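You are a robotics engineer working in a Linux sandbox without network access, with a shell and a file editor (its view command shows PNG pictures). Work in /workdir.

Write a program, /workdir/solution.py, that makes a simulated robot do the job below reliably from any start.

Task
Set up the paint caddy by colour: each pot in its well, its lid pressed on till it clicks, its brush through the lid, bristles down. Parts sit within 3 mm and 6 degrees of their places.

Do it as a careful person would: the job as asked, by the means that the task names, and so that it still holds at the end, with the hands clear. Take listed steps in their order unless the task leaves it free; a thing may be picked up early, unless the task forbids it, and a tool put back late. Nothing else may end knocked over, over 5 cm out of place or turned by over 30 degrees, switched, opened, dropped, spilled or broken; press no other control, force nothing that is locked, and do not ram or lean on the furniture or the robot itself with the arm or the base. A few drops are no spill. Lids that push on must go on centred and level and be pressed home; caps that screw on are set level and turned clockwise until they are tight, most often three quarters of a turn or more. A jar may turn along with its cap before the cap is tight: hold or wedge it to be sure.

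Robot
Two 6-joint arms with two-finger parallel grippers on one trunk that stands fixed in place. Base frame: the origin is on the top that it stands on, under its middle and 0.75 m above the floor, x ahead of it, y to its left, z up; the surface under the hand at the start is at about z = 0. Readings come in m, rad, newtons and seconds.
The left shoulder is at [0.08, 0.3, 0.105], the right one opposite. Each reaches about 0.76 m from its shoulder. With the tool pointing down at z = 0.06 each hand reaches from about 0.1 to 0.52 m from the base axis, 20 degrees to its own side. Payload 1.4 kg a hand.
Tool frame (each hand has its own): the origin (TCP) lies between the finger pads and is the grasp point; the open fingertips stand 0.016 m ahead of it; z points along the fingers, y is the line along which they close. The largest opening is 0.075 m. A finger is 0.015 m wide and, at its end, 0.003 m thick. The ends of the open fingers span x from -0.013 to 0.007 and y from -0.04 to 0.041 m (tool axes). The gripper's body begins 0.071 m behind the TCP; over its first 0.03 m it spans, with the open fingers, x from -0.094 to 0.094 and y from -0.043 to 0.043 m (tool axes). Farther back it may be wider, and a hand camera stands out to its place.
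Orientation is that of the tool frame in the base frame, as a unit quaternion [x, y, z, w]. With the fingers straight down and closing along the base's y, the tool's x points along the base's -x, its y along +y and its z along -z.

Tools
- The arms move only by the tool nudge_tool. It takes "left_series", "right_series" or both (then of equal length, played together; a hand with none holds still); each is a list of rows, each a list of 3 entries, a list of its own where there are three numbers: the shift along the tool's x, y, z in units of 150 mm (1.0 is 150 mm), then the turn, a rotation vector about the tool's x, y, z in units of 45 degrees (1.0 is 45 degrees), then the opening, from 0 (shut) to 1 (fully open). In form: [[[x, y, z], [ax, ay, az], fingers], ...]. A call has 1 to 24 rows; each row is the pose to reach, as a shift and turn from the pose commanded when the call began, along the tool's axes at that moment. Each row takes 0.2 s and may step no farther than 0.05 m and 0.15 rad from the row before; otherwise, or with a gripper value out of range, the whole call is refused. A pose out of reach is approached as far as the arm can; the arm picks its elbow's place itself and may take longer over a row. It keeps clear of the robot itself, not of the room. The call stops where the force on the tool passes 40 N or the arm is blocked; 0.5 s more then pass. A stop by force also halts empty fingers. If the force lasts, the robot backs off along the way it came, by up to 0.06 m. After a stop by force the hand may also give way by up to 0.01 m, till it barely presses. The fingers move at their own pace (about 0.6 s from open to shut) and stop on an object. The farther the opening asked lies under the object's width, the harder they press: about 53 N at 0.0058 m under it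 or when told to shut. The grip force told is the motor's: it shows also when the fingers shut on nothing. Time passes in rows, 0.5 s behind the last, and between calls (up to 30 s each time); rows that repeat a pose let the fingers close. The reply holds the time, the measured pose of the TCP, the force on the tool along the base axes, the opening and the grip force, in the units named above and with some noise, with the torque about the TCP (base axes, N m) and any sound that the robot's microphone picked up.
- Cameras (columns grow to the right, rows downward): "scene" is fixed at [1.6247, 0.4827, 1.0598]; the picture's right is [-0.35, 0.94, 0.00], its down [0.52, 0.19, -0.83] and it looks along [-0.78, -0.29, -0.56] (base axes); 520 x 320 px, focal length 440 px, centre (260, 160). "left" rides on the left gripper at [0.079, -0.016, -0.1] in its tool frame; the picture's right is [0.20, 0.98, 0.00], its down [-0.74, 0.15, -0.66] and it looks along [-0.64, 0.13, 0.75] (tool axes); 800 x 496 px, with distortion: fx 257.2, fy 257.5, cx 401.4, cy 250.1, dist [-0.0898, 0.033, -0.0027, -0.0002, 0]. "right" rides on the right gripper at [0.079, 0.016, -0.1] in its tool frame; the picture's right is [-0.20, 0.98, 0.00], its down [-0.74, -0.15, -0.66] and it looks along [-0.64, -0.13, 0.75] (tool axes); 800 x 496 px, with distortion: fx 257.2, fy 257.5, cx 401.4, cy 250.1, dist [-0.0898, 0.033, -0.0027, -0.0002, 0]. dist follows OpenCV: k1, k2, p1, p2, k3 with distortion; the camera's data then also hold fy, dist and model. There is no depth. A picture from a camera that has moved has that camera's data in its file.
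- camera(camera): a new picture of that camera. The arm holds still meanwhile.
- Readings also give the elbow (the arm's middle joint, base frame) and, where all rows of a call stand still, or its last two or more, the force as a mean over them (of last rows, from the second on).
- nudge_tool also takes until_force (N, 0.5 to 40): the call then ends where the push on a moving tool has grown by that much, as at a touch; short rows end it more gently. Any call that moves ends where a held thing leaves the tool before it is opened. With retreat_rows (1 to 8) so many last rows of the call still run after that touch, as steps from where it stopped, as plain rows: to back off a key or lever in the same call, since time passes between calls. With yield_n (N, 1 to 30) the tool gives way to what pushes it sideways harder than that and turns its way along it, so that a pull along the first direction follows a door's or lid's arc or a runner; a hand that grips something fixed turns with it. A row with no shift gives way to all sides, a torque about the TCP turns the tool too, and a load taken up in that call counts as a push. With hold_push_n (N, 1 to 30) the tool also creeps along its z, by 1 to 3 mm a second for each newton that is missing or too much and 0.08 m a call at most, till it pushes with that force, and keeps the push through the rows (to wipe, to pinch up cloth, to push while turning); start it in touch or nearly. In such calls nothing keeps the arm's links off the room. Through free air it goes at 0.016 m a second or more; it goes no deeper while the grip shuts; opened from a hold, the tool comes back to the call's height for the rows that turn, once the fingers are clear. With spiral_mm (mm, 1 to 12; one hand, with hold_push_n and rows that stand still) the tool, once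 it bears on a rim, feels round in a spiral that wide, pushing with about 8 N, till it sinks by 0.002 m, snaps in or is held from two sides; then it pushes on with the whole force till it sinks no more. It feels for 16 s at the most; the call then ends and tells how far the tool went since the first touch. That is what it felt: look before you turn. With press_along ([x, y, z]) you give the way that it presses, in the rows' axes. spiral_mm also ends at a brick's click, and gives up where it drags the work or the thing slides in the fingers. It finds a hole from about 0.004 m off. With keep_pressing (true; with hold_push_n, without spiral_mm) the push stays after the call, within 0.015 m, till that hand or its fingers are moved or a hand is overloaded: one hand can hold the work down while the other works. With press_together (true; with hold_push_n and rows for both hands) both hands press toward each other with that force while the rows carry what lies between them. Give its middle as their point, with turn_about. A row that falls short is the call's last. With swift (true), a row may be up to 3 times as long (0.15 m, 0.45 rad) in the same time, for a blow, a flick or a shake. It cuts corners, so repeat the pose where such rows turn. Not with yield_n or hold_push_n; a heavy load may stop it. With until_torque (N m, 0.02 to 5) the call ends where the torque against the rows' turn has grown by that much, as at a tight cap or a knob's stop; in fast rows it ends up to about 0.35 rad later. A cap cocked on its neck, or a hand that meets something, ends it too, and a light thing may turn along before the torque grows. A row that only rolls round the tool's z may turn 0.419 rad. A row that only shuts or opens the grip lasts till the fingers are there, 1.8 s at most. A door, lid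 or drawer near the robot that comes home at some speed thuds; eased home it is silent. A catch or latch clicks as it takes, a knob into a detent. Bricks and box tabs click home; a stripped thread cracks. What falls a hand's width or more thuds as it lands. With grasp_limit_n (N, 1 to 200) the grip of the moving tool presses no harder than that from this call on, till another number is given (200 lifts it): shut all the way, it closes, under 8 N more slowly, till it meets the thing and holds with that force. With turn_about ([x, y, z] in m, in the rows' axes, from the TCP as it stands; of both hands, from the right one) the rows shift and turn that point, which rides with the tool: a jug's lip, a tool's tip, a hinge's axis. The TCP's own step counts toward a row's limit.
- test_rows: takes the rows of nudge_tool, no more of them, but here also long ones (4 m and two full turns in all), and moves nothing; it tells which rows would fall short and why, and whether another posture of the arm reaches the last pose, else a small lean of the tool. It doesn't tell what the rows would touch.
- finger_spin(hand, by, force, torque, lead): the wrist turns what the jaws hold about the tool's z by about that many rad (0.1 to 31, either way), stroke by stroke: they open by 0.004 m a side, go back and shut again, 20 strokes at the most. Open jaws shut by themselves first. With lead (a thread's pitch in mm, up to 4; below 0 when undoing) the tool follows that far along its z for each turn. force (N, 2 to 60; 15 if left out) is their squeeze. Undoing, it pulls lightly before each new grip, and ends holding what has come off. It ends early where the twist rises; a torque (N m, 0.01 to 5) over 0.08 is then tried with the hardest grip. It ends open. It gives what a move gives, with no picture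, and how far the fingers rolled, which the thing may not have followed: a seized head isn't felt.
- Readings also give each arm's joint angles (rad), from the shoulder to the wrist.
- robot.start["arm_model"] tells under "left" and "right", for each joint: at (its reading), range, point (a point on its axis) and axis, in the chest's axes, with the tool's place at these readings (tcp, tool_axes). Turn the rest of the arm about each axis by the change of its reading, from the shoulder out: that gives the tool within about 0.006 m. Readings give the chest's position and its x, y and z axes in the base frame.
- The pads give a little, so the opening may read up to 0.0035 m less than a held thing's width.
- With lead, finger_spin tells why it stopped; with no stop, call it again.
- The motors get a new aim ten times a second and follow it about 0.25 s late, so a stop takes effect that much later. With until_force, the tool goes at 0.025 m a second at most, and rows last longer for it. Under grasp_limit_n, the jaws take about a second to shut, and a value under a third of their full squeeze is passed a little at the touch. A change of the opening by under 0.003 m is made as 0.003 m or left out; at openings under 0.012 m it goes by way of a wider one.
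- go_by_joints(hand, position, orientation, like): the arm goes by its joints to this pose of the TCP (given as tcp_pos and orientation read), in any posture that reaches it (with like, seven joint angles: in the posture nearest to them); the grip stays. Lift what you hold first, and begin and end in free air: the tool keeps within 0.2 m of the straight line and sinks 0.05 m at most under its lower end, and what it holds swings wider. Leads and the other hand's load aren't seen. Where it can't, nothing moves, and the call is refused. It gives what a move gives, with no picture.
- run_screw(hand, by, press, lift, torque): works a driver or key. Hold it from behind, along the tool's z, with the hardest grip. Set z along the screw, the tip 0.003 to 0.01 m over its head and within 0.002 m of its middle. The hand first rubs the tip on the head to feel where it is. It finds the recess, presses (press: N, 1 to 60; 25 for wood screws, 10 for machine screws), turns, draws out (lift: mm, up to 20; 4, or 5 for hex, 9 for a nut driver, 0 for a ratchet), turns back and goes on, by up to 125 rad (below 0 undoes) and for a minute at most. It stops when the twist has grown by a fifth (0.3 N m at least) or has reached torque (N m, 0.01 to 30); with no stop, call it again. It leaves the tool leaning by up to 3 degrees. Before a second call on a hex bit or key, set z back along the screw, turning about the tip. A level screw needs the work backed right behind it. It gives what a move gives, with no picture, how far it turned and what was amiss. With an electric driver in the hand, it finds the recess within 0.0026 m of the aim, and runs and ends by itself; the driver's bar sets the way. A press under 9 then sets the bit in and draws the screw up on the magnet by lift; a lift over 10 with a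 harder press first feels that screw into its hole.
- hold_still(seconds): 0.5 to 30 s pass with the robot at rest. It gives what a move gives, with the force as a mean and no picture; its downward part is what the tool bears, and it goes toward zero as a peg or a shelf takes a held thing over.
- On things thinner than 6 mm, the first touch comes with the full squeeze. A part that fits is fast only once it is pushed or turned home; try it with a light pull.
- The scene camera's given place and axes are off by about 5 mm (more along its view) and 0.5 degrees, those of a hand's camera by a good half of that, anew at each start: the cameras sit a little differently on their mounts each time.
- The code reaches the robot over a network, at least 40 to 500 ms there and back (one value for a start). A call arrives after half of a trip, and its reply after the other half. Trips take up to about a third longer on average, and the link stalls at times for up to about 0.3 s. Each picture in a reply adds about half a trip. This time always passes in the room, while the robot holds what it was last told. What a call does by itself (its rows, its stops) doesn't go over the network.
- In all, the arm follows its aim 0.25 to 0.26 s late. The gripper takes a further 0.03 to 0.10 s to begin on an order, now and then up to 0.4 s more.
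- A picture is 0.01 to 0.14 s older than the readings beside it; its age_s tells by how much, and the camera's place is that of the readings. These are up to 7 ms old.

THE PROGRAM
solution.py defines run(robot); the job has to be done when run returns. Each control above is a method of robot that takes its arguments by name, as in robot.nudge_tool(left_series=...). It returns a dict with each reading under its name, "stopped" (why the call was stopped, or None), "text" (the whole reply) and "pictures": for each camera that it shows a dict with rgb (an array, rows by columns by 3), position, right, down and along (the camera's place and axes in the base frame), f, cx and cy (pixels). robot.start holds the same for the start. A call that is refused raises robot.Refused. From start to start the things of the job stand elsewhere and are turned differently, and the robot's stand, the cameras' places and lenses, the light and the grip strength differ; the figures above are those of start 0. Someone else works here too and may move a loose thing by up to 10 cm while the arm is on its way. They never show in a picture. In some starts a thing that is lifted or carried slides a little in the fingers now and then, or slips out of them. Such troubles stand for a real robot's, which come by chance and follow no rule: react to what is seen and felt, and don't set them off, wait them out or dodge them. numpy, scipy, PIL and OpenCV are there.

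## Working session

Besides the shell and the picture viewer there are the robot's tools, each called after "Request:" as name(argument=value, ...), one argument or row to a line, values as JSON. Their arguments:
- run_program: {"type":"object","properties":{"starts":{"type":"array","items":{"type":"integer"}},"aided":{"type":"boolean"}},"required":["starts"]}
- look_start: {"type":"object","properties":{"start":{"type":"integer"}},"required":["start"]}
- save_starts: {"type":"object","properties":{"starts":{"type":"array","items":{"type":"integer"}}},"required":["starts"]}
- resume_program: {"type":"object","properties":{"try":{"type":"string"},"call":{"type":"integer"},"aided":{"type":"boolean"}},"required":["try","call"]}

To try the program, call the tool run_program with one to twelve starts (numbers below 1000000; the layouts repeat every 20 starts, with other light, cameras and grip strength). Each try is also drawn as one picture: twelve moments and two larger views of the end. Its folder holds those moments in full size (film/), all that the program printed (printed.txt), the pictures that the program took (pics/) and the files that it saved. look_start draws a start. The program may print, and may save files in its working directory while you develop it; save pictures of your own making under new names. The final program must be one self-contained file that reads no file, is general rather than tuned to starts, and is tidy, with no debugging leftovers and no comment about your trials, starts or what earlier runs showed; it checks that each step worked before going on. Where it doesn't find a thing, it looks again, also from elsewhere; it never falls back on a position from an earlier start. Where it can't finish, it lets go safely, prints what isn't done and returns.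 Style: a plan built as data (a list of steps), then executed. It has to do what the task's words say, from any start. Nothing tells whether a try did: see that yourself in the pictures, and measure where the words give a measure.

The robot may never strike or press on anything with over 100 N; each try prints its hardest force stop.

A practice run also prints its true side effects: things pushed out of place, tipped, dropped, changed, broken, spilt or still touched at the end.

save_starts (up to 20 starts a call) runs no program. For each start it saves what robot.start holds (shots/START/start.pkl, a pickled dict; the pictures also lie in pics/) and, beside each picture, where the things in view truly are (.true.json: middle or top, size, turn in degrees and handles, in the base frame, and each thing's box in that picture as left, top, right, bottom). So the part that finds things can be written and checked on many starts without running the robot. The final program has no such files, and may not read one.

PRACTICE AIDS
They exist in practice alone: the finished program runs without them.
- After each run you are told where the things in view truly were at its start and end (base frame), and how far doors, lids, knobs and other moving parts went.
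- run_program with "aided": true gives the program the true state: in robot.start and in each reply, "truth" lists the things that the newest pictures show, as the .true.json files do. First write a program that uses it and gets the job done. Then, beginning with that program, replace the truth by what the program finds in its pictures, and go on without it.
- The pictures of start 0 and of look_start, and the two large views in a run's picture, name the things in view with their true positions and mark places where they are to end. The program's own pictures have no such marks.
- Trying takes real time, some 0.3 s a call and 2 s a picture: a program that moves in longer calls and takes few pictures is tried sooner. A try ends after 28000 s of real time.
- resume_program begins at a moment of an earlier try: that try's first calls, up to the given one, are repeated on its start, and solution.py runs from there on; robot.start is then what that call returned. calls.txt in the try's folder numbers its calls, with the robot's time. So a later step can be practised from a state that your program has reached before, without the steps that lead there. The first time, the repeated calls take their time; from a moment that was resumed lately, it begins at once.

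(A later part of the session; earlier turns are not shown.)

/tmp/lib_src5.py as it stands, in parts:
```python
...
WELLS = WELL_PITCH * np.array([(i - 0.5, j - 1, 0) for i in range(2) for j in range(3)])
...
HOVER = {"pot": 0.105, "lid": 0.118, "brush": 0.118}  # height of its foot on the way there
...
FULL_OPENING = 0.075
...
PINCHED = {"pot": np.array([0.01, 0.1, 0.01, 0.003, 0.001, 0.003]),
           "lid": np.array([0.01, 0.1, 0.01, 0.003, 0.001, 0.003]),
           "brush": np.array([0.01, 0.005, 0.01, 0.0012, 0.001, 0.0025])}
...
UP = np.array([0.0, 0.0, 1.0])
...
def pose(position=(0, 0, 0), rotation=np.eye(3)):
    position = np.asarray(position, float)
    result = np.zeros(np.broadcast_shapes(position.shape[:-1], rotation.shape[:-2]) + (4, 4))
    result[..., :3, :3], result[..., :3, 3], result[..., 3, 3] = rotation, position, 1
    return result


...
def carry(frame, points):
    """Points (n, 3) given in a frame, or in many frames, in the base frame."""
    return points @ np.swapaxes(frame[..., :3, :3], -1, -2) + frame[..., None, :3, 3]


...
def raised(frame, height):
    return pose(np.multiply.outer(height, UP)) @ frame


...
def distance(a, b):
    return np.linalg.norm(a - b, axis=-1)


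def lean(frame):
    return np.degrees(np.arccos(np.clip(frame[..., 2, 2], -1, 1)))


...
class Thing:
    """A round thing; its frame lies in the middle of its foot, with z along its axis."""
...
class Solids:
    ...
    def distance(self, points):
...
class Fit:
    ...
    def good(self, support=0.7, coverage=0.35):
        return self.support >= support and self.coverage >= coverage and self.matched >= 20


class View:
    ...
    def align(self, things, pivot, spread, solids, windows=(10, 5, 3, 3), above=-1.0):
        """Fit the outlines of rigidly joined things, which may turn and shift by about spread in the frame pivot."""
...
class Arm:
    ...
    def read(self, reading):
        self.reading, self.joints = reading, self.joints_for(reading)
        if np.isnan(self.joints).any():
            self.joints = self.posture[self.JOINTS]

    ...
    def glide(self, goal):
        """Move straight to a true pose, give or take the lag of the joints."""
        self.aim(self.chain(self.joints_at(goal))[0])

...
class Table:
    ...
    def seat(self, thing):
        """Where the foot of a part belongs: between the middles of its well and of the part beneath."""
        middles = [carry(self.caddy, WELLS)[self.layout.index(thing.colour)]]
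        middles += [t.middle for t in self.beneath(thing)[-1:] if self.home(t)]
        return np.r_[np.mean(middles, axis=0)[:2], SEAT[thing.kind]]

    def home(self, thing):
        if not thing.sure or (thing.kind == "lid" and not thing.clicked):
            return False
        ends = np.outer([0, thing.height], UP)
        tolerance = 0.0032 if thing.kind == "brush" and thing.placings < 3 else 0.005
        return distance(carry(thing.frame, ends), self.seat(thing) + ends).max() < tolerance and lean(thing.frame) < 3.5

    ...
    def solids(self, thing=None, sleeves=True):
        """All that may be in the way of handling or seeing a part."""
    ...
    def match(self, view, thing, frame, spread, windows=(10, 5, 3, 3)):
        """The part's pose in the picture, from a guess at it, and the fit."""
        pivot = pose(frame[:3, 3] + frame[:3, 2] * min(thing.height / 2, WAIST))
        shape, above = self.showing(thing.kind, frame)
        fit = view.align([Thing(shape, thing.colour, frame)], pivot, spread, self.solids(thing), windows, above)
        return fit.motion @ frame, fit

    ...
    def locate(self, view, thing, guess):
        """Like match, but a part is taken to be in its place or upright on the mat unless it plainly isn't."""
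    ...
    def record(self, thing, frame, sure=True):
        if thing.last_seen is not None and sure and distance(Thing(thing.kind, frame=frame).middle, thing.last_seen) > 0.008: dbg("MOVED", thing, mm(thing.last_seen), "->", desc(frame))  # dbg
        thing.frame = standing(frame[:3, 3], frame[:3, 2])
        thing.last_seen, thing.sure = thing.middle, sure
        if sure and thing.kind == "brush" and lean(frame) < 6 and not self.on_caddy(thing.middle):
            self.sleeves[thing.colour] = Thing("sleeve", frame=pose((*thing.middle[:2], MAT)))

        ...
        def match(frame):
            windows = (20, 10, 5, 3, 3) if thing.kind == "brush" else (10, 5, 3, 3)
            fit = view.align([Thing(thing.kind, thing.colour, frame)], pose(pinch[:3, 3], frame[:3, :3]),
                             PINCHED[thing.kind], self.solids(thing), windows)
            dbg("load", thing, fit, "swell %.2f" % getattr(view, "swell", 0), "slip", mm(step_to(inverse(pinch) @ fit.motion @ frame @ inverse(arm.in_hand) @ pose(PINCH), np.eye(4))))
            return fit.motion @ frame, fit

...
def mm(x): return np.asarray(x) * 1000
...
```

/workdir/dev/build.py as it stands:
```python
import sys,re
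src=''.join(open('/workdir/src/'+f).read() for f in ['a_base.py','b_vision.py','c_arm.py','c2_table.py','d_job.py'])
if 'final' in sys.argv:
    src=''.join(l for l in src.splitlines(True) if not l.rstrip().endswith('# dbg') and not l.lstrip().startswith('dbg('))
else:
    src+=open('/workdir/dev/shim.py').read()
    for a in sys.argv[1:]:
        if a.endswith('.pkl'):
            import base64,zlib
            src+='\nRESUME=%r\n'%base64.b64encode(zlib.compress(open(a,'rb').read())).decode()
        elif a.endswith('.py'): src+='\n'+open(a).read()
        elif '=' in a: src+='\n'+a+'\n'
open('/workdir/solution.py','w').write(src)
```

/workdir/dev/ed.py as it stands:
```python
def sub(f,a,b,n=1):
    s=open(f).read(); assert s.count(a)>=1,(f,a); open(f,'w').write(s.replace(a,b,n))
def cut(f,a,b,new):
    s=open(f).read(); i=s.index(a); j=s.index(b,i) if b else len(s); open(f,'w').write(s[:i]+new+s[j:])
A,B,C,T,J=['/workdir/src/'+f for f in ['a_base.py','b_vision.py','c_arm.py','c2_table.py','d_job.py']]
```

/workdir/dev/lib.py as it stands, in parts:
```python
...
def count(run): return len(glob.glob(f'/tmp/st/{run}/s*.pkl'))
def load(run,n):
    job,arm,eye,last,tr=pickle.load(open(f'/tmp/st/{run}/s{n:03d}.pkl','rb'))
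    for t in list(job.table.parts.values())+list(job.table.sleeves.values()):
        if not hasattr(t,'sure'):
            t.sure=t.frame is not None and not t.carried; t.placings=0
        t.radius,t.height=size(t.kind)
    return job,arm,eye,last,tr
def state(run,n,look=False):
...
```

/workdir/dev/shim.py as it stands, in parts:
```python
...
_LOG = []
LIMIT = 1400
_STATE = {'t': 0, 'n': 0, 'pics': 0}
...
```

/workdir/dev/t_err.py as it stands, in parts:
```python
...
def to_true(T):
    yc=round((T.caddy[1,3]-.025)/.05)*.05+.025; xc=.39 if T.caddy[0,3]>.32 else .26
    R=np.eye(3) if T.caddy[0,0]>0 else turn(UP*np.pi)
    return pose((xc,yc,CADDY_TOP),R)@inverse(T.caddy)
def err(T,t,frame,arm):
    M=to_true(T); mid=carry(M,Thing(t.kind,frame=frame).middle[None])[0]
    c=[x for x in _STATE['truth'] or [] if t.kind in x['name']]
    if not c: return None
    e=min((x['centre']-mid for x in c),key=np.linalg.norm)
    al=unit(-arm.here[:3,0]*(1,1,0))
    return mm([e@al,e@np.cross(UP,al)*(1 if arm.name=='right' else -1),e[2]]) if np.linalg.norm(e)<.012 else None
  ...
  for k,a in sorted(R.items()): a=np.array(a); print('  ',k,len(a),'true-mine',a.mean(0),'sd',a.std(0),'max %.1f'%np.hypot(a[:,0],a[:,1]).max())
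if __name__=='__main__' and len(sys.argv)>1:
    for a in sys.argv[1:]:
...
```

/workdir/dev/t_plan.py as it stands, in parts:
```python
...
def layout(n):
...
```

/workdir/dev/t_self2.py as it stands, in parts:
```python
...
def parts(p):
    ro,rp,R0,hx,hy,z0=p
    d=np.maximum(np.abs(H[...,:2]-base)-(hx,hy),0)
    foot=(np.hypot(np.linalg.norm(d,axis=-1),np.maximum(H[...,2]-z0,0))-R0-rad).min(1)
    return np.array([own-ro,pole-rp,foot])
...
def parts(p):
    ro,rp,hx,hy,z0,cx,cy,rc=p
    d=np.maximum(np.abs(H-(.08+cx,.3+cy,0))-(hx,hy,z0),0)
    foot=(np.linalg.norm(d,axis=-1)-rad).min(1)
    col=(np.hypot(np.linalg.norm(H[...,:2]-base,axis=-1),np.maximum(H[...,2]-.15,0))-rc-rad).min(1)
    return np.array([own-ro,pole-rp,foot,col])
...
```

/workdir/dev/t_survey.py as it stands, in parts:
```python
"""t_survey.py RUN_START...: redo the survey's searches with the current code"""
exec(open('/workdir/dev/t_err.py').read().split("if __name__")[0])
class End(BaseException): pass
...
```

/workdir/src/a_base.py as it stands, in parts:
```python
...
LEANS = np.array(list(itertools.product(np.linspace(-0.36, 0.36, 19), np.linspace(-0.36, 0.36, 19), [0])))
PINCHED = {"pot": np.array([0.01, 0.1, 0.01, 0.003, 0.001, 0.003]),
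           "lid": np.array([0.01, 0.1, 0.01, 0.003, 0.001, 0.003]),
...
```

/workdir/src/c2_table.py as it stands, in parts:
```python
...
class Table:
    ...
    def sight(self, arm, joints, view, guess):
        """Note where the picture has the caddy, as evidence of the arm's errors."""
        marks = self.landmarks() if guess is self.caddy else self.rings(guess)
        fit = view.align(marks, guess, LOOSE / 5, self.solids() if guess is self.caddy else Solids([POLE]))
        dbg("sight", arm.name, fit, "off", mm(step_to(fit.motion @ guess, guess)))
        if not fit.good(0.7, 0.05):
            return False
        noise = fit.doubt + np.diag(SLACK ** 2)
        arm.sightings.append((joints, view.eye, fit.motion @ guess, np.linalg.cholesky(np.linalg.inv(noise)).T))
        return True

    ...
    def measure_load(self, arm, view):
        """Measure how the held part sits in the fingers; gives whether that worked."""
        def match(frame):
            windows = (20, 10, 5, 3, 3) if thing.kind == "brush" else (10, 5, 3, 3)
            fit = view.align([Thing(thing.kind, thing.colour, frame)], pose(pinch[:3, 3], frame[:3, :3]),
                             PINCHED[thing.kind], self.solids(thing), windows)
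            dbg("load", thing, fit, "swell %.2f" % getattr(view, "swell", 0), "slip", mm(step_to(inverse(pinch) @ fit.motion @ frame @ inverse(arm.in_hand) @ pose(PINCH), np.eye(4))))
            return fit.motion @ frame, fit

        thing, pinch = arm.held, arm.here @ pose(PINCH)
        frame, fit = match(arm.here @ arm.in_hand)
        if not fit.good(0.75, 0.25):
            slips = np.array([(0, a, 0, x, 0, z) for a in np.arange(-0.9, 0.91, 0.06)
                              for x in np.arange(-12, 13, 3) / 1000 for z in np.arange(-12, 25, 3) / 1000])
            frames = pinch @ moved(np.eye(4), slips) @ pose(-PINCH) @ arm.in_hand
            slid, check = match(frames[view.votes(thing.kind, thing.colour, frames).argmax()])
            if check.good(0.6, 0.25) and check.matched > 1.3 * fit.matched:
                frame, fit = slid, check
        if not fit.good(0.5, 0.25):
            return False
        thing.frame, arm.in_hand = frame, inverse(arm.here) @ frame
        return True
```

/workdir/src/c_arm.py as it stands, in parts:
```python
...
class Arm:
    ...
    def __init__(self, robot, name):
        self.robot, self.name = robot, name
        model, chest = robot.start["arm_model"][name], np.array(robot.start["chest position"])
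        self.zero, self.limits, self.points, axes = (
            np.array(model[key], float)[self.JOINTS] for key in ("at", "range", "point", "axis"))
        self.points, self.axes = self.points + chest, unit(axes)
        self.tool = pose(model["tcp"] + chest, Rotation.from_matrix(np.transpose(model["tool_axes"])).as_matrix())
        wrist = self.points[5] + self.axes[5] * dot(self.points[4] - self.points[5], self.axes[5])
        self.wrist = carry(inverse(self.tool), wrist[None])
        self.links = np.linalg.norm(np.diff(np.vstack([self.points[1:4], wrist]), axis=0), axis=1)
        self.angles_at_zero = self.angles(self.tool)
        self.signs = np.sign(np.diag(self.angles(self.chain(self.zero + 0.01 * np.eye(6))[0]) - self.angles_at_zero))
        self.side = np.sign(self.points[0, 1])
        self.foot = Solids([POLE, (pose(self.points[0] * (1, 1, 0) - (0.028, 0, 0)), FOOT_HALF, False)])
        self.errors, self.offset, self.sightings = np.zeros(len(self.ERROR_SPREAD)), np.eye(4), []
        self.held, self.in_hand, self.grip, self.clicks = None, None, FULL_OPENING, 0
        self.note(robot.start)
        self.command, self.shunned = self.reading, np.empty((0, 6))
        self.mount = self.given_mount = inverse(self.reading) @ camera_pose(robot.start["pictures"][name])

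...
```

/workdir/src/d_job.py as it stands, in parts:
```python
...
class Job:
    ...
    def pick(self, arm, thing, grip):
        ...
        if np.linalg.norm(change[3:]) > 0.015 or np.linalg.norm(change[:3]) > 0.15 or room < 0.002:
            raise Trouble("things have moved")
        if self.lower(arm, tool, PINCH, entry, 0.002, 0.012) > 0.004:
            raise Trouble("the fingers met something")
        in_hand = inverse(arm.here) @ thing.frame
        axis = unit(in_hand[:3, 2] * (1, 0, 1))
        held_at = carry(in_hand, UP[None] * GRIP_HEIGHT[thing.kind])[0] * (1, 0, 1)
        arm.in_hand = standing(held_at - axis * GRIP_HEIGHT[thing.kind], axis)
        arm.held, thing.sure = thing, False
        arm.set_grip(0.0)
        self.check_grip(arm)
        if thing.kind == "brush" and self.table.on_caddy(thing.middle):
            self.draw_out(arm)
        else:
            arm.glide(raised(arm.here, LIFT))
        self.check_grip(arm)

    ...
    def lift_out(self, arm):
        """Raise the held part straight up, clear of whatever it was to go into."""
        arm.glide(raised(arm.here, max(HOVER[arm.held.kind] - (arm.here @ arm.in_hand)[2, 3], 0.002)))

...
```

```bash
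cd /workdir; export OMP_NUM_THREADS=1; cat > dev/t_lean.py <<'EOF'
exec(open('/workdir/dev/t_err.py').read().split("if __name__")[0])
for run in sys.argv[1:]:
   prev=None
   for n in range(11,count(run)+1):
    job,arm,eye,last,tr=load(run,n)
    was,prev=prev,arm.held and (arm.held.kind,arm.held.colour)
    if run=='13_30' and n in (65,66,68,70,79): was=('brush','purple')
    if arm.held or not was or was[0]!='brush': continue
    job,arm,v=state(run,n,'only'); T=job.table; t=T.parts[was]
    f,fit=T.locate(v,t,pose(T.seat(t))); T.record(t,f)
    x=min((x for x in tr if 'brush' in x['name']),key=lambda x:distance(np.array(x['centre']),t.middle))
    M=to_true(T); w=carry(M@T.caddy,WELLS)[T.layout.index(t.colour)]
    ends=np.outer([0,t.height],UP)
    print(run,n,t,v.anchored,fit,'lean %.1f true %d'%(lean(f),x['tilt']),'err',err(T,t,f,arm),'ends',mm(distance(carry(t.frame,ends),T.seat(t)+ends)),'true mid off %.1f'%mm(distance(w[:2],np.array(x['centre'][:2]))),'HOME' if T.home(t) else 'redo')
EOF
python3 dev/t_lean.py 13_28 13_30 13_32 13_34 13_36 13_37 > /tmp/o1 2>&1 & python3 dev/t_lean.py 13_39 12_5 12_9 12_13 12_18 > /tmp/o2 2>&1; wait; cat /tmp/o1 /tmp/o2 | cut -c1-260
```

```text
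13_28 53 yellow brush True <61 s1.00 c0.79> lean 0.3 true 0 err [-0.3 -0.6  0.4] ends [0.5 1.2] true mid off 1.0 HOME
13_28 56 orange brush True <63 s1.00 c0.82> lean 0.5 true 0 err [1.2 0.1 0.4] ends [0.7 0.9] true mid off 1.4 HOME
13_28 59 red brush True <61 s0.97 c0.82> lean 2.3 true 0 err [ 0.7 -1.   0.3] ends [1.7 4.5] true mid off 3.2 redo
13_28 62 purple brush True <60 s1.00 c0.77> lean 0.8 true 0 err [-0.6  0.3  0.4] ends [1.2 2.1] true mid off 1.4 HOME
13_28 65 blue brush True <63 s1.00 c0.82> lean 1.1 true 0 err [1.6 0.2 0.5] ends [1.1 1.8] true mid off 2.2 HOME
13_28 68 green brush True <63 s1.00 c0.82> lean 3.7 true 3 err [-0.   0.2  0.5] ends [3.2 6.6] true mid off 2.2 redo
13_30 54 yellow brush True <63 s1.00 c0.82> lean 0.4 true 0 err [0.2 0.  0.5] ends [0.5 1.5] true mid off 1.0 HOME
13_30 57 orange brush True <63 s1.00 c0.82> lean 1.5 true 0 err [1.6 0.5 0.4] ends [1.8 2.6] true mid off 3.2 HOME
13_30 60 red brush True <61 s1.00 c0.79> lean 0.2 true 0 err [-0.7  0.6  0.4] ends [1.  1.2] true mid off 1.4 HOME
[0 p64 0s] MOVED purple brush [330.8 -68.   97. ] -> [345.1 -76.1  23.5] ax[-16.4   9.3]
13_30 64 purple brush True <53 s1.00 c0.69> lean 19.2 true 18 err [ 1.1 -0.3 -1. ] ends [16.  33.8] true mid off 8.1 redo
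[0 p65 0s] MOVED purple brush [330.8 -68.   97. ] -> [344.7 -74.2  23.4] ax[-16.4   6.9]
13_30 65 purple brush True <67 s1.00 c0.88> lean 18.0 true 18 err [ 1.2 -0.7 -1.4] ends [14.8 32. ] true mid off 8.1 redo
13_30 66 purple brush True <58 s0.97 c0.79> lean 18.5 true 18 err [ 1.1 -0.7 -1.2] ends [15.6 32.4] true mid off 8.1 redo
13_30 68 purple brush True <61 s0.98 c0.82> lean 18.7 true 18 err [ 1.3 -0.7 -1.2] ends [15.9 32.6] true mid off 8.1 redo
13_30 70 purple brush True <60 s0.98 c0.80> lean 18.6 true 18 err [ 1.3 -0.8 -1.2] ends [15.6 32.6] true mid off 8.1 redo
13_30 73 blue brush True <60 s1.00 c0.77> lean 0.9 true 0 err [1.2 0.7 0.4] ends [0.7 1.6] true mid off 2.2 HOME
13_30 76 green brush True <62 s0.98 c0.82> lean 1.6 true 0 err [0.9 0.8 0.4] ends [1.7 2.7] true mid off 3.0 HOME
13_30 79 purple brush True <58 s0.97 c0.79> lean 18.3 true 18 err [ 1.  -0.7 -1.3] ends [15.3 32.1] true mid off 8.1 redo
13_32 54 yellow brush True <61 s1.00 c0.79> lean 0.2 true 0 err [0.2 0.1 0.5] ends [0.6 0.3] true mid off 0.0 HOME
13_32 57 orange brush True <63 s1.00 c0.82> lean 1.0 true 0 err [0.9 0.6 0.5] ends [1.5 1.8] true mid off 2.0 HOME
13_32 60 red brush True <59 s0.94 c0.82> lean 0.8 true 0 err [-0.3 -0.8  0.4] ends [1.  1.7] true mid off 2.2 HOME
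13_32 63 purple brush True <61 s1.00 c0.79> lean 0.3 true 0 err [ 0.9 -0.1  0.4] ends [0.7 1.1] true mid off 1.0 HOME
13_32 66 blue brush True <60 s0.98 c0.79> lean 4.7 true 5 err [0.  0.6 0.6] ends [3.6 8.5] true mid off 3.0 redo
13_32 69 blue brush True <61 s0.97 c0.82> lean 1.2 true 0 err [2.2 0.3 0.5] ends [1.3 2.2] true mid off 3.2 HOME
13_32 72 green brush True <63 s1.00 c0.82> lean 1.7 true 0 err [0.9 0.1 0.4] ends [1.3 3.1] true mid off 2.2 HOME
13_34 54 yellow brush True <61 s1.00 c0.79> lean 0.3 true 0 err [-0.3 -0.4  0.4] ends [0.5 1. ] true mid off 1.0 HOME
13_34 57 orange brush True <62 s1.00 c0.79> lean 4.5 true 4 err [-0.3  0.2  0.6] ends [3.7 8.1] true mid off 2.2 redo
13_34 60 orange brush True <59 s0.97 c0.79> lean 0.5 true 0 err [1.5 0.4 0.4] ends [1.2 0.4] true mid off 2.2 HOME
13_34 63 red brush False <61 s0.97 c0.82> lean 3.4 true 3 err [-0.5  1.2  0.5] ends [2.8 6.1] true mid off 2.0 redo
13_34 66 red brush False <62 s1.00 c0.81> lean 0.9 true 1 err [1.1 0.3 0.5] ends [1.2 1.3] true mid off 2.2 HOME
13_34 69 purple brush True <62 s1.00 c0.79> lean 0.3 true 0 err [0.3 1.1 0.4] ends [0.4 1. ] true mid off 1.0 HOME
13_34 72 blue brush True <61 s1.00 c0.79> lean 1.3 true 0 err [ 1.5 -0.2  0.4] ends [1.  2.5] true mid off 2.2 HOME
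13_34 75 green brush True <63 s1.00 c0.82> lean 2.1 true 0 err [1.5 0.5 0.5] ends [1.8 3.7] true mid off 2.8 redo
13_36 52 yellow brush True <62 s1.00 c0.79> lean 0.6 true 0 err [-0.4  0.   0.4] ends [0.8 1.6] true mid off 1.4 HOME
13_36 55 orange brush True <61 s1.00 c0.79> lean 1.4 true 0 err [ 1.5 -1.2  0.4] ends [1.3 2.9] true mid off 3.2 HOME
13_36 58 red brush False <63 s0.98 c0.83> lean 1.6 true 0 err [0.9 0.5 0.5] ends [1.6 2.7] true mid off 2.2 HOME
13_36 61 purple brush True <61 s1.00 c0.79> lean 0.3 true 0 err [0.4 0.4 0.4] ends [0.6 1.2] true mid off 0.0 HOME
13_36 64 blue brush True <61 s1.00 c0.79> lean 0.6 true 1 err [1.4 0.4 0.4] ends [0.9 1.6] true mid off 2.0 HOME
13_36 69 green brush True <61 s1.00 c0.79> lean 1.5 true 0 err [ 1.5 -0.2  0.4] ends [1.2 2.7] true mid off 2.8 HOME
13_37 54 yellow brush True <61 s1.00 c0.79> lean 0.5 true 0 err [-0.4  0.2  0.4] ends [0.4 1.1] true mid off 1.0 HOME
13_37 57 orange brush True <62 s1.00 c0.81> lean 0.1 true 0 err [-0.1 -0.2  0.4] ends [0.1 0.4] true mid off 0.0 HOME
13_37 60 red brush True <61 s0.97 c0.82> lean 0.6 true 0 err [ 0.3 -1.1  0.5] ends [0.8 1.8] true mid off 2.8 HOME
13_37 63 purple brush True <61 s1.00 c0.79> lean 0.2 true 0 err [-0.2 -0.   0.4] ends [0.4 0.7] true mid off 0.0 HOME
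13_37 66 blue brush True <60 s0.98 c0.79> lean 0.7 true 0 err [ 1.  -0.1  0.4] ends [0.6 1.2] true mid off 1.4 HOME
13_37 69 green brush True <63 s1.00 c0.82> lean 4.1 true 3 err [-0.2  0.5  0.5] ends [3.5 7.3] true mid off 2.2 redo
13_37 72 green brush True <63 s1.00 c0.82> lean 0.8 true 0 err [-0.1  0.3  0.4] ends [0.7 1.4] true mid off 1.0 HOME
13_39 55 yellow brush True <61 s1.00 c0.79> lean 2.4 true 2 err [-0.7  0.4  0.5] ends [1.4 5. ] true mid off 2.8 redo
13_39 58 yellow brush True <60 s0.95 c0.82> lean 0.7 true 0 err [ 0.7 -0.6  0.4] ends [1.2 1.4] true mid off 1.4 HOME
13_39 61 orange brush True <61 s1.00 c0.79> lean 1.1 true 0 err [0.8 0.1 0.3] ends [1.  2.4] true mid off 2.2 HOME
13_39 64 red brush True <56 s0.89 c0.82> lean 0.3 true 0 err [-1.5 -0.7  0.4] ends [0.9 1.5] true mid off 3.0 HOME
13_39 67 purple brush True <61 s1.00 c0.79> lean 0.1 true 1 err [ 1.  -0.1  0.4] ends [0.5 0.9] true mid off 1.0 HOME
13_39 70 blue brush True <61 s1.00 c0.79> lean 1.3 true 0 err [ 1.5 -0.6  0.4] ends [0.9 2.5] true mid off 2.2 HOME
13_39 73 green brush True <63 s1.00 c0.82> lean 2.1 true 0 err [ 1.4 -0.1  0.5] ends [1.8 3.6] true mid off 2.8 redo
12_5 55 yellow brush True <63 s1.00 c0.82> lean 0.7 true 0 err [-0.3 -0.3  0.4] ends [0.9 1.8] true mid off 2.0 HOME
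12_5 58 orange brush True <61 s1.00 c0.79> lean 2.7 true 3 err [-0.8 -0.1  0.5] ends [2.1 5. ] true mid off 2.0 redo
12_5 61 orange brush True <61 s0.97 c0.82> lean 2.6 true 3 err [-0.5  0.4  0.5] ends [1.8 5.3] true mid off 2.2 redo
12_5 64 orange brush True <63 s1.00 c0.82> lean 1.3 true 0 err [1.3 0.5 0.4] ends [1.  2.5] true mid off 2.2 HOME
12_5 67 red brush True <61 s1.00 c0.79> lean 4.4 true 5 err [-0.4  0.   0.5] ends [3.4 8. ] true mid off 2.2 redo
12_5 70 red brush True <63 s1.00 c0.82> lean 0.5 true 1 err [1.7 0.5 0.4] ends [0.5 0.9] true mid off 2.2 HOME
12_5 73 purple brush True <61 s1.00 c0.79> lean 1.2 true 0 err [1.  0.1 0.4] ends [0.9 2.3] true mid off 2.0 HOME
12_5 76 blue brush True <61 s1.00 c0.79> lean 1.1 true 0 err [ 0.7 -0.5  0.4] ends [0.9 2.2] true mid off 2.2 HOME
12_5 80 green brush True <61 s1.00 c0.79> lean 1.1 true 0 err [ 1.1 -0.   0.4] ends [0.8 2.3] true mid off 2.2 HOME
12_9 52 yellow brush True <61 s1.00 c0.79> lean 0.3 true 0 err [-0.1 -0.5  0.4] ends [0.6 1.4] true mid off 1.0 HOME
12_9 55 orange brush True <63 s1.00 c0.82> lean 1.0 true 0 err [1.6 1.  0.4] ends [1.6 1.9] true mid off 3.2 HOME
12_9 58 red brush False <63 s1.00 c0.82> lean 1.0 true 0 err [-0.6  2.   0.4] ends [1.4 2.6] true mid off 1.0 HOME
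12_9 61 purple brush True <61 s1.00 c0.79> lean 0.2 true 0 err [ 1.  -0.3  0.4] ends [0.3 0.7] true mid off 1.0 HOME
12_9 64 blue brush True <61 s1.00 c0.79> lean 0.9 true 0 err [ 1.2 -0.   0.4] ends [0.6 1.7] true mid off 1.4 HOME
12_9 68 green brush True <61 s1.00 c0.79> lean 2.9 true 4 err [-1.3 -0.4  0.5] ends [2.2 5.3] true mid off 2.2 redo
12_9 72 green brush True <63 s1.00 c0.82> lean 2.0 true 0 err [ 1.2 -0.3  0.4] ends [1.7 3.6] true mid off 2.8 redo
12_13 60 yellow brush True <61 s1.00 c0.79> lean 0.2 true 0 err [-0.5  0.1  0.4] ends [0.9 0.8] true mid off 1.4 HOME
12_13 63 orange brush True <59 s1.00 c0.77> lean 0.1 true 0 err [-0.9 -0.2  0.4] ends [1.  0.7] true mid off 1.0 HOME
12_13 66 red brush True <63 s1.00 c0.82> lean 1.3 true 0 err [-0.4  0.7  0.4] ends [1.3 2.3] true mid off 1.0 HOME
12_13 69 purple brush True <61 s1.00 c0.79> lean 0.4 true 0 err [-0.6 -0.7  0.4] ends [0.9 1.7] true mid off 2.0 HOME
12_13 72 blue brush True <57 s0.95 c0.77> lean 2.7 true 3 err [-0.4  0.6  0.4] ends [1.5 5.6] true mid off 2.8 redo
12_13 75 blue brush True <61 s1.00 c0.79> lean 1.1 true 0 err [-0.2 -0.5  0.4] ends [1.  2.2] true mid off 1.4 HOME
12_13 78 green brush True <60 s1.00 c0.77> lean 0.7 true 0 err [-0.3  0.8  0.4] ends [1.  1.7] true mid off 2.2 HOME
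12_18 57 green brush False <61 s1.00 c0.79> lean 1.0 true 0 err [1.3 1.  0.4] ends [0.7 1.9] true mid off 2.2 HOME
12_18 60 blue brush True <59 s1.00 c0.77> lean 1.1 true 0 err [0.7 0.1 0.4] ends [1.1 2.4] true mid off 2.0 HOME
12_18 63 purple brush True <59 s1.00 c0.77> lean 0.3 true 0 err [-0.9 -0.2  0.4] ends [0.4 0.7] true mid off 1.0 HOME
12_18 66 red brush True <57 s1.00 c0.74> lean 0.4 true 0 err [0.4 0.7 0.4] ends [0.4 0.6] true mid off 1.0 HOME
12_18 69 orange brush True <57 s0.97 c0.77> lean 3.2 true 3 err [ 0.3 -0.1  0.5] ends [2.6 5.9] true mid off 1.0 redo
12_18 72 orange brush True <59 s1.00 c0.77> lean 0.2 true 1 err [ 1.6 -0.1  0.4] ends [0.3 0.9] true mid off 2.2 HOME
12_18 75 yellow brush True <54 s0.92 c0.77> lean 0.4 true 0 err [0.7 0.1 0.4] ends [0.7 0.6] true mid off 1.0 HOME
```

```bash
cd /workdir; export OMP_NUM_THREADS=1; cat > /tmp/e3.py <<'EOF'
exec(open('/workdir/dev/ed.py').read())
sub(T,"if not fit.good(0.7, 0.05):","if not fit.good(0.7, 0.0):")
EOF
python3 /tmp/e3.py; cat dev/t_final.py; python3 dev/t_final.py 013; cat dev/t_stage.py | head -40; python3 dev/t_stage.py 013 | tail -30
```

```text
import pickle,glob,sys,numpy as np
np.set_printoptions(precision=1,suppress=True,linewidth=200)
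rows=[]
for d in sorted(sum([glob.glob('runs/%s*'%a) for a in sys.argv[1:]],[])):
    st,log=pickle.load(open(d+'/log.pkl','rb'))
    if not st.get('truth'): continue
    br=np.array([t['centre'] for t in st['truth'] if 'brush' in t['name']])
    sx=br[0,0]; ys=br[:,1]
    yc=(ys.min()+ys.max())/2
    if len(br)<6 and np.ptp(ys)<.24: print(d,'brush missing'); yc=round((yc+(0.025 if abs(ys.min()+.15)<1e-3 and ys.max()<.06 else 0)*-1)/.025)*.025
    xc=.39 if sx<.3 else .26
    wells=np.array([(xc+i*.044,yc+j*.088) for i in(-1,1) for j in(-1,0,1)])
    last={}
    for n,kw,r in log[-12:]:
        for t in r.get('truth') or []:
            c=np.array(t['centre']); k=np.linalg.norm(wells-c[:2],axis=1).argmin()
            if np.linalg.norm(wells[k]-c[:2])<.02: last[t['name'].split()[-1],k]=((c[:2]-wells[k])*1000,t['tilt'])
    print(d,xc,yc)
    for kind in('pot','lid','brush'):
        print('  %-6s'%kind,'  '.join('(%+.0f %+.0f)%s'%(*last[kind,k][0],'t%d'%last[kind,k][1] if last[kind,k][1] else '  ') if (kind,k) in last else '   ...   ' for k in range(6)))
        for k in range(6):
            if (kind,k) in last and np.abs(last[kind,k][0]).max()<5 and xc>.3: rows.append((kind,k,*last[kind,k][0]))
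for kind in('pot','lid','brush'):
    for k in range(6):
        a=np.array([r[2:] for r in rows if r[0]==kind and r[1]==k])
        if len(a): print(kind,k,len(a),a.mean(0),a.std(0))
runs/013_start28 0.39 -0.07500000000000001
  pot    (-0 +0)    (-0 +1)    (-1 +0)    (+0 +0)    (+0 +0)    (+1 +1)  
  lid       ...        ...     (-1 +0)    (+0 +0)    (+0 +0)    (+1 +1)  
  brush  (-1 -1)    (+1 +2)    (+1 +2)t3  (+0 +0)    (+1 +1)    (+3 +1)  
runs/013_start30 0.39 0.024999999999999994
  pot    (+1 +0)    (+1 +2)    (-0 +2)    (+0 +0)    (+0 +2)    (+0 +0)  
  lid       ...        ...     (-0 +2)    (+0 +0)    (+0 +2)    (+0 +0)  
  brush  (-7 +4)t18  (+1 +2)    (-0 +3)    (+0 -1)    (+1 +3)    (-1 -1)  
runs/013_start32 0.39 -0.024999999999999994
  pot    (-0 +1)    (+1 +2)    (-0 +2)    (-1 -1)    (-1 +1)    (+1 +1)  
  lid       ...        ...     (-0 +2)    (-1 -1)    (-1 +1)    (+1 +1)  
  brush  (+1 -0)    (+1 +3)    (+1 +2)    (+0 -0)    (+0 +2)    (+1 +2)  
runs/013_start34 0.39 -0.07500000000000001
  pot    (-0 +1)    (-0 +2)    (+1 +2)    (+0 +0)    (+1 +1)    (+1 +2)  
  lid       ...        ...     (+1 +2)    (+0 +0)    (+1 +1)    (+1 +2)  
  brush  (-0 +1)    (+2 +1)    (+2 +2)    (+0 -1)    (+1 +2)    (+1 +2)t1
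runs/013_start35 brush missing
runs/013_start35 0.39 -0.07500000000000001
  pot    (+2 +1)    (+2 +1)    (+1 +1)    (-4 +4)t3  (+3 +2)    (+1 +2)  
  lid       ...        ...        ...     (-2 +4)t3     ...        ...   
  brush     ...        ...        ...        ...        ...        ...   
runs/013_start36 0.39 -0.07500000000000001
  pot    (-1 +1)    (+1 +0)    (+1 +1)    (-1 +0)    (+2 +0)    (+1 +2)  
  lid       ...        ...     (+1 +1)    (-1 +0)    (+2 +0)    (+1 +2)  
  brush  (-0 +0)    (+2 +0)    (+2 +2)    (-1 -1)    (+3 -1)    (+1 +2)  
runs/013_start37 0.39 -0.07500000000000001
  pot    (-0 +1)    (-0 +1)    (-0 +2)    (-1 +0)    (+0 +1)    (+1 +1)  
  lid       ...        ...     (-0 +2)    (-1 +0)    (+0 +1)    (+1 +1)  
  brush  (-0 +0)    (+1 +1)    (-0 +1)    (-1 +0)    (+0 +0)    (+2 +2)  
runs/013_start39 0.39 -0.07500000000000001
  pot    (-0 +1)    (+1 +1)    (+1 +1)    (+0 +1)    (+1 +1)    (+0 +1)  
  lid       ...        ...     (+1 +1)    (+0 +1)    (+1 +1)    (+0 +1)  
  brush  (+1 +0)t1  (+2 +1)    (+2 +2)    (+1 +1)    (+1 +2)    (+0 +3)  
pot 0 8 [0.2 0.7] [0.8 0.4]
pot 1 8 [0.7 1.3] [0.7 0.7]
pot 2 8 [0.4 1.4] [0.7 0.7]
pot 3 8 [-0.9  0.5] [1.3 1.4]
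pot 4 8 [0.8 1. ] [1.2 0.7]
pot 5 8 [0.8 1.3] [0.4 0.7]
lid 2 7 [0.3 1.4] [0.7 0.7]
lid 3 8 [-0.6  0.5] [0.7 1.4]
lid 4 7 [0.4 0.9] [0.9 0.6]
lid 5 7 [0.7 1.1] [0.5 0.6]
brush 0 6 [ 0.2 -0. ] [0.7 0.6]
brush 1 7 [1.4 1.4] [0.5 0.9]
brush 2 7 [1.1 2. ] [0.8 0.5]
brush 3 7 [-0.1 -0.3] [0.6 0.7]
brush 4 7 [1.  1.3] [0.9 1.3]
brush 5 7 [1.  1.6] [1.2 1.2]
import pickle,glob,sys,re,numpy as np
np.set_printoptions(precision=1,suppress=True,linewidth=200)
rows=[];B=[]
for d in sorted(sum([glob.glob('runs/%s*'%a) for a in sys.argv[1:]],[])):
    st,log=pickle.load(open(d+'/log.pkl','rb'))
    if not st.get('truth') or 'start35' in d or '010_start18' in d: continue
    L=open(d+'/printed.txt').read().splitlines()
    cad=[l for l in L if '] caddy [' in l][0]; x,y=map(float,re.search(r'caddy \[ *([-\d.]+) +([-\d.]+)',cad).groups())
    yc=round((y/1000-.025)/.05)*.05+.025; xc=.39 if x>320 else .26
    wells=np.array([(xc+i*.044,yc+j*.088) for i in(-1,1) for j in(-1,0,1)])
    num=lambda l:int(re.match(r'\[(\d+)',l).group(1))
    for i,l in enumerate(L):
        m=re.search(r'\] left [-\d.]+ (\w+) (lid|brush) $',l)
        if not m: continue
        n=num(l); kind=m.group(2); pl=[k for k in L[i:i+25] if 'placed' in k]
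        if not pl: continue
        e=num(pl[0]); hv=num([k for k in L[:i] if 'hover' in k][-1])
        side=[s for s in('left','right') if s+'_series' in log[n-1][1]][0]
        tcp=np.array(log[n-1][2][side+'_tcp_pos'][:2]); w=wells[np.linalg.norm(wells-tcp,axis=1).argmin()]
        rad=w-(.06,.3 if side=='left' else -.3); rad/=np.linalg.norm(rad); tan=np.array([-rad[1],rad[0]])*(1 if side=='right' else -1)
        def off(k,name='pot'):
            t=min((t for t in log[k-1][2]['truth'] if name in t['name']),key=lambda t:np.linalg.norm(t['centre'][:2]-w)); p=(t['centre'][:2]-w)*1000
            return [p@rad,p@tan]
        if kind=='lid': rows.append([off(k) for k in (hv,n,n+1,e-4,e-3,e-2,e-1)])
        else: B.append([off(hv),off(e)]+[off(k,'brush') for k in (n,e-2,e)])
for names,a in ((['hover','last sink','first press','click','relaxed','opened','lifted'],rows),(['pot before','pot after','brush last sink','opened','lifted'],B)):
    a=np.array(a); print(len(a))
    for k,nm in enumerate(names): print('%-16s'%nm,a[:,k].mean(0),a[:,k].std(0),'rms %.2f'%np.sqrt((a[:,k]**2).sum(1).mean()))
42
hover            [-0.2  0.8] [0.7 0.4] rms 1.11
last sink        [0.2 0.9] [0.7 0.6] rms 1.30
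first press      [0.4 0.9] [0.7 0.6] rms 1.30
click            [0.5 0.9] [0.7 0.7] rms 1.46
relaxed          [0.7 0.9] [0.8 0.6] rms 1.47
opened           [0.7 0.7] [0.7 0.5] rms 1.29
lifted           [0.7 0.7] [0.7 0.5] rms 1.29
47
pot before       [0.7 0.6] [0.8 0.9] rms 1.47
pot after        [0.6 0.4] [0.9 0.8] rms 1.41
brush last sink  [0.  0.7] [1.9 1.4] rms 2.47
opened           [0.6 0.3] [1.9 1.3] rms 2.41
lifted           [0.7 0.2] [1.9 1.3] rms 2.39
```

```bash
cd /workdir; export OMP_NUM_THREADS=1; cat > /tmp/e3.py <<'EOF'
exec(open('/workdir/dev/ed.py').read())
cut(A,'PINCHED = {"pot"','SWELL =',"""PINCHED = np.array([0.01, 0.1, 0.01, 0.003, 0.001, 0.003])
STEADY = np.array([0.01, 0.005, 0.01, 0.0012, 0.001, 0.0025])  # a held brush that hasn't met anything
""")
sub(T,"""            windows = (20, 10, 5, 3, 3) if thing.kind == "brush" else (10, 5, 3, 3)
            fit = view.align([Thing(thing.kind, thing.colour, frame)], pose(pinch[:3, 3], frame[:3, :3]),
                             PINCHED[thing.kind], self.solids(thing), windows)
""","""            fit = view.align([Thing(thing.kind, thing.colour, frame)], pose(pinch[:3, 3], frame[:3, :3]),
                             spread, self.solids(thing), windows)
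""")
sub(T,"""        frame, fit = match(arm.here @ arm.in_hand)
""","""        spread = STEADY if thing.kind == "brush" and not arm.jolted else PINCHED
        windows = (20, 10, 5, 3, 3) if thing.kind == "brush" else (10, 5, 3, 3)
        frame, fit = match(arm.here @ arm.in_hand)
""")
sub(C,"self.held, self.in_hand, self.grip, self.clicks = None, None, FULL_OPENING, 0","self.held, self.in_hand, self.jolted = None, None, False\n        self.grip, self.clicks = FULL_OPENING, 0")
sub(J,"        arm.held, thing.sure = thing, False\n","        arm.held, arm.jolted, thing.sure = thing, False, False\n")
sub(J,"""        arm.glide(raised(arm.here, max(HOVER""","""        arm.jolted = True
        arm.glide(raised(arm.here, max(HOVER""")
EOF
cat dev/ed.py; python3 /tmp/e3.py; sed -i 's/^    return job,arm,eye,last,tr$/    for a in job.arms: a.__dict__.setdefault("jolted",False)\n    return job,arm,eye,last,tr/' dev/lib.py; cat dev/mock.py dev/mocks.sh
```

```text
def sub(f,a,b,n=1):
    s=open(f).read(); assert s.count(a)>=1,(f,a); open(f,'w').write(s.replace(a,b,n))
def cut(f,a,b,new):
    s=open(f).read(); i=s.index(a); j=s.index(b,i) if b else len(s); open(f,'w').write(s[:i]+new+s[j:])
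A,B,C,T,J=['/workdir/src/'+f for f in ['a_base.py','b_vision.py','c_arm.py','c2_table.py','d_job.py']]
"""mock.py LAYOUT [events...]: run solution.py on a kinematic toy robot (logic test only). events: drop:KIND:COLOUR:POSE  move:KIND:COLOUR  slide:KIND:COLOUR"""
import sys,pickle,json,glob,os,time,numpy as np,cv2,shutil
G={}; exec(compile(open(os.environ.get('SOL','/workdir/solution.py')).read(),'/workdir/solution.py','exec'),G); globals().update({k:v for k,v in G.items() if not k.startswith('__')})
N=int(sys.argv[1]); EV=[a.split(':') for a in sys.argv[2:] if ':' in a]
start=pickle.load(open(f'/workdir/shots/{N}/start.pkl','rb'))
tr=json.load(open(glob.glob(f'/workdir/shots/{N}/pics/*scene*.true.json')[0])); tr=tr['things'] if 'things' in tr else tr
RGB=dict(red=(190,35,35),orange=(235,110,30),yellow=(240,195,35),green=(45,130,50),blue=(40,85,170),purple=(110,50,150))
rng=np.random.default_rng(N)
cad=[t for t in tr if 'caddy' in t['name']]
by=[t['centre'][1] for t in tr if 'brush' in t['name']]
cc=cad[0]['centre'] if cad else [.39 if [t for t in tr if "brush" in t["name"]][0]["centre"][0]<.3 else .26,np.mean(by),0]
CAD=pose((cc[0],cc[1],CADDY_TOP)); W=dict(zip(COLOURS,carry(CAD,WELLS)))
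things=[]
for kind in KINDS:
    cs=[t['centre'] for t in tr if kind in t['name']]
    k=0
    while len(cs)<6:
        k+=1; c=np.mean(cs,0)+np.r_[rng.uniform(-.13,.13,2),0]*(1+k/1000)
        if min(distance(c[:2],np.array(t['centre'][:2])) for t in tr+[{'centre':x} for x in cs])>.08-k*1e-5 and abs(c[1]-cc[1])>.19 and .17<c[0]<.49: cs.append(c)
    things+=[Thing(kind,col,pose((c[0],c[1],MAT))) for col,c in zip(rng.permutation(COLOURS),cs)]
SL=[t.frame.copy() for t in things if t.kind=='brush']
get=lambda k,c:[t for t in things if t.kind==k and t.colour==c][0]
class Robot:
    replay=True
    class Refused(Exception): pass
    def __init__(s):
        s.start=start; s.t=0; s.a={n:Arm(s,n) for n in ('left','right')}; s.np=0
        for a in s.a.values(): a.cmd=a.reading.copy(); a.pos=a.reading.copy(); a.gap=.075; a.f=0; a.load=None; a.worst=1
    def reply(s,text='',stopped=None):
        r=dict(stopped=stopped,text=text,time=s.t,pictures={},heard='snap' if 'snap' in text else None)
        for n,a in s.a.items():
            r.update({n+'_tcp_pos':a.pos[:3,3].tolist(),n+'_orientation':Rotation.from_matrix(a.pos[:3,:3]).as_quat().tolist(),n+'_finger_gap':a.gap,n+'_ft_force':[0,0,a.f],n+'_joint angles':np.insert(a.joints_for(a.pos),2,0).tolist(),n+'_grasp_force':53. if a.load else 0.})
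        return r
    def support(s,t):
        foot=t.frame[:3,3]
        if lean(t.frame)>20: return -1
        for c,w in W.items():
            d=distance(foot[:2],w[:2]); pot=get('pot',c); inw=distance(pot.frame[:2,3],w[:2])<.003 and pot is not t
            if t.kind=='pot' and d<.002: return SEAT['pot']
            if t.kind=='lid' and inw and d<.05:
                return (SEAT['lid']+(0 if getattr(t,'clicked',0) else .002)) if distance(foot[:2],pot.frame[:2,3])<.0015 else MOUTH['lid']
            if t.kind=='brush' and inw and d<.03: return SEAT['brush'] if d<.008 else MOUTH['brush']
        return CADDY_TOP if (np.abs(foot[:2]-CAD[:2,3])<CADDY_HALF[:2]).all() else MAT
    def go_by_joints(s,hand,position,orientation,like):
        a=s.a[hand]; a.cmd=pose(position,Rotation.from_quat(orientation).as_matrix()); a.pos=a.cmd.copy(); s.t+=1; return s.reply()
    def hold_still(s,seconds): s.t+=seconds; return s.reply()
    def nudge_tool(s,**kw):
        (key,rows),=kw.items(); a=s.a[key.split('_')[0]]; base=a.cmd; text=''; assert 1<=len(rows)<=24
        s.t+=.7
        for sh,ro,g in rows:
            new=base@pose(np.array(sh)*.15,turn(np.array(ro)*np.pi/4)); st=step_to(new,a.cmd); s.t+=.2
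            if np.linalg.norm(st[3:])>.05 or np.linalg.norm(st[:3])>.15 or not 0<=g<=1: raise s.Refused('row too long')
            q=a.joints_for(new)
            if not ((q>a.limits[:,0])&(q<a.limits[:,1])).all(): return s.reply('hand out of reach')
            if a.leeway(q[None],a.gap)[0]<-.003: print('MOCK HIT self'); return s.reply('hand out of reach')
            before=a.pos; a.cmd=new; a.pos=new.copy(); a.f=0
            if a.load:
                t=a.load; t.frame=a.pos@a.rel; sup=s.support(t); low=t.frame[2,3]
                was=getattr(t,'rests',None); t.rests=None
                if was is not None and low<was+1e-4:
                    a.pos=before; t.frame=a.pos@a.rel; t.rests=was; a.f=800*(was-low)
                elif low<sup-1e-4 and sup>0:
                    a.f=800*(sup-low); a.pos=raised(before,sup-(before@a.rel)[2,3]) if sup-low>.008 else raised(a.pos,sup-low); t.frame=a.pos@a.rel; t.rests=sup
                if t.kind=='lid' and t.rests and .05<t.rests<.07 and a.f>14 and not getattr(t,'clicked',0):
                    t.clicked=1; t.rests-=.002; a.pos=raised(a.pos,-.002); t.frame=a.pos@a.rel; text='heard: snap'
                for e in list(EV):
                    if e[1:3]==[t.kind,t.colour] and t.frame[2,3]>a.lifted+.05:
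                        if e[0]=='drop':
                            EV.remove(e); a.load=None; a.gap=0; m=t.middle*(1,1,0)+np.r_[rng.uniform(-.02,.02,2),0]; an=rng.uniform(0,6.3); ax=np.r_[np.cos(an),np.sin(an),0]
                            if t.kind=='brush': m=m+(-.045,0,0); ax=np.r_[0,np.sign(ax[0]),0]
                            t.frame={'up':pose(m+UP*MAT),'lying':standing(m-ax*t.height/2+UP*(MAT+t.radius),ax),'flipped':standing(m+UP*(MAT+t.height),-UP)}[e[3]]
                            print('MOCK drop',t,desc(t.frame)); return s.reply(stopped='the held thing left the tool')
                        if e[0]=='slide':
                            EV.remove(e); a.rel=pose(PINCH)@pose((0,0,.003),turn([0,.15,0]))@pose(-PINCH)@a.rel; t.frame=a.pos@a.rel
            for e in list(EV):
                t=get(*e[1:3])
                if e[0]=='move' and distance(t.middle,a.pos[:3,3])<.13:
                    EV.remove(e)
                    for _ in range(200):
                        p=t.frame[:3,3]+np.r_[rng.uniform(-.07,.07,2),0]
                        if min(distance(p[:2],o.middle[:2]) for o in things if o is not t)>.065 and abs(p[1]-cc[1])>.17: t.frame=pose(p); print('MOCK move',t,mm(p)); break
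            want=g*.075; a.gap=want if not a.load else max(want,a.gap)
            if a.load and want>2*a.load.radius:
                t=a.load; a.load=None; t.rests=None; sup=s.support(t); print('MOCK release',t,desc(t.frame),'above %.1f'%mm(t.frame[2,3]-sup))
                if lean(t.frame)<20: t.frame=pose((*t.frame[:2,3],sup))
            elif not a.load and want<.004:
                for t in things:
                    p=carry(inverse(t.frame)@a.pos,PINCH[None])[0]
                    if np.hypot(*p[:2])<.011 and 0<p[2]<t.height+.003:
                        a.load=t; a.rel=inverse(a.pos)@t.frame; a.rel[1,3]-=carry(a.rel,UP[None]*p[2])[0,1]; a.gap=2*t.radius-.0015; a.lifted=t.frame[2,3]
            q=a.joints_for(a.pos)[None]; a.errors*=0
            sol=Solids([POLE,(raised(CAD,-CADDY_HALF[2]),CADDY_HALF,False)]+[t.solid() for t in things if t is not a.load and distance(t.middle,a.pos[:3,3])<.4 and not (a.gap<.004 and distance(t.middle,a.pos[:3,3])<.06)])
            c=a.clearance(q,a.gap,sol,MAT-.003)[0]
            if c<-.002: print('MOCK HIT',a.name,'%.1f'%mm(c),mm(a.pos[:3,3]))
        return s.reply(text)
    def camera(s,camera):
        a=s.a[camera]; p=dict(start['pictures'][camera]); eye=a.pos@a.mount; s.t+=.25; s.np+=1
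        im=np.full((496,800,3),135,np.uint8); v=View.__new__(View); v.focal=np.array([p['f'],p['fy']]); v.centre=np.array([p['cx'],p['cy']]); v.distortion=p['dist']; v.eye=eye
        def poly(pts,col):
            loc=(pts-eye[:3,3])@eye[:3,:3]; ok=(loc[:,2]>.012)&(np.abs(loc[:,:2]).max(1)<2.6*loc[:,2])
            if ok.sum()>3:
                m=np.zeros((496*2,1600),np.uint8); cv2.fillConvexPoly(big,cv2.convexHull(np.rint((v.pixels(pts[ok])*2+.5)*16).astype(np.int32)),col,cv2.LINE_8,4)
        big=np.full((992,1600,3),135,np.uint8)
        an=np.linspace(0,2*np.pi,48); circ=np.c_[np.cos(an),np.sin(an),0*an]
        def body(fr,prof,col):
            for (r0,h0),(r1,h1) in zip(prof,prof[1:]):
                n=max(1,int((h1-h0)/.015))
                for k in range(n): poly(carry(fr,np.vstack([circ*(r0+(r1-r0)*u/n)+UP*(h0+(h1-h0)*u/n) for u in (k,k+1)])),col)
        for c,w in W.items(): poly(w+circ*.0358,RGB[c])
        items=[(t.middle,t) for t in things]+[(f[:3,3]+UP*.03,f) for f in SL]
        for m,t in sorted(items,key=lambda i:-distance(i[0][:2],eye[:2,3])+i[0][2]*.05):
            if not isinstance(t,Thing): body(t,PROFILES['sleeve'],(190,170,150)); continue
            prof=PROFILES[t.kind]; z=t.frame[2,3]
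            if t.kind=='brush' and z<.03 and lean(t.frame)<20: prof=[(.0052,(.069 if z<.012 else .077)-z)]+prof[1:]
            if t.kind=='pot' and .012<z<.03 and lean(t.frame)<20: prof=[(.025,.037-z),prof[-1]]
            body(t.frame,prof,RGB[t.colour])
        for h in FINGER_HULLS:
            for side in (-1,1): poly(carry(a.pos,(h+[0,a.gap/2,0])*[1,side,1]),(45,45,45))
        im=cv2.GaussianBlur(cv2.resize(big,(800,496),interpolation=cv2.INTER_AREA),(0,0),.6); im[380:,250:550]=(52,50,51)
        cv2.imwrite(f'{s.np:03d}.png',im[...,::-1])
        p['rgb']=im; p.update(position=eye[:3,3],right=eye[:3,0],down=eye[:3,1],along=eye[:3,2]); return dict(stopped=None,text='',pictures={camera:p})
D=f'/tmp/mock{N}'; shutil.rmtree(D,ignore_errors=True); os.makedirs(D); os.chdir(D)
if 'ov' in sys.argv: os.makedirs('/tmp/ov',exist_ok=True); G['KEEP_DIR']='/tmp/ov'
r=Robot()
if 'prof' in sys.argv:
    import cProfile,pstats; cProfile.run('G["run"](r)','/tmp/prof'); pstats.Stats('/tmp/prof').sort_stats('cumtime').print_stats(50)
else: G['run'](r)
bad=[f'{t} {desc(pose(-np.r_[W[t.colour][:2],SEAT[t.kind]])@t.frame)}' for t in things if distance(t.frame[:3,3],np.r_[W[t.colour][:2],SEAT[t.kind]])>.003 or (t.kind=='lid' and not getattr(t,'clicked',0))]
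print('MOCK END t=%.0f pics=%d'%(r.t,r.np),'bad:',len(bad),bad[:4])
#!/bin/bash
# mocks.sh N N ...: mock runs, two at a time -> /tmp/m/N.txt
cp /workdir/solution.py /tmp/sol_mock.py; mkdir -p /tmp/m
printf '%s\n' "$@" | xargs -P2 -I{} sh -c 'OMP_NUM_THREADS=1 SOL=/tmp/sol_mock.py timeout 400 python3 /workdir/dev/mock.py {} > /tmp/m/{}.txt 2>&1'
for n in "$@"; do echo "$n: $(grep -c relay /tmp/m/$n.txt) relays, $(grep -c 'MOCK HIT' /tmp/m/$n.txt) hits, $(grep -c TROUBLE /tmp/m/$n.txt) troubles, maxcost $(grep -o 'cost [0-9.inf]*' /tmp/m/$n.txt | cut -c6- | sort -g | tail -1) $(grep 'MOCK END' /tmp/m/$n.txt | cut -c1-120)"; done
```

```bash
cd /workdir; sed -i 's/^LIMIT = 1400/LIMIT = 1700/' dev/shim.py; python3 dev/build.py; bash dev/mocks.sh 8 18; tail -5 /tmp/m/8.txt
```

```text
8: 0 relays, 0 hits, 0 troubles, maxcost 10.7 MOCK END t=652 pics=92 bad: 0 []
18: 0 relays, 0 hits, 0 troubles, maxcost 10.0 MOCK END t=656 pics=93 bad: 0 []
[528 p92 647s] verify purple brush [ 0.4  0.6 -0. ] ax[-0.7  0.1] <68 s1.00 c0.89>
[528 p92 647s] go right 2 [[300.0, 7.0, 209.0], [305.0, -414.0, 210.0]]
The caddy is set up.
real 71 cpu 69
MOCK END t=652 pics=92 bad: 0 []
```

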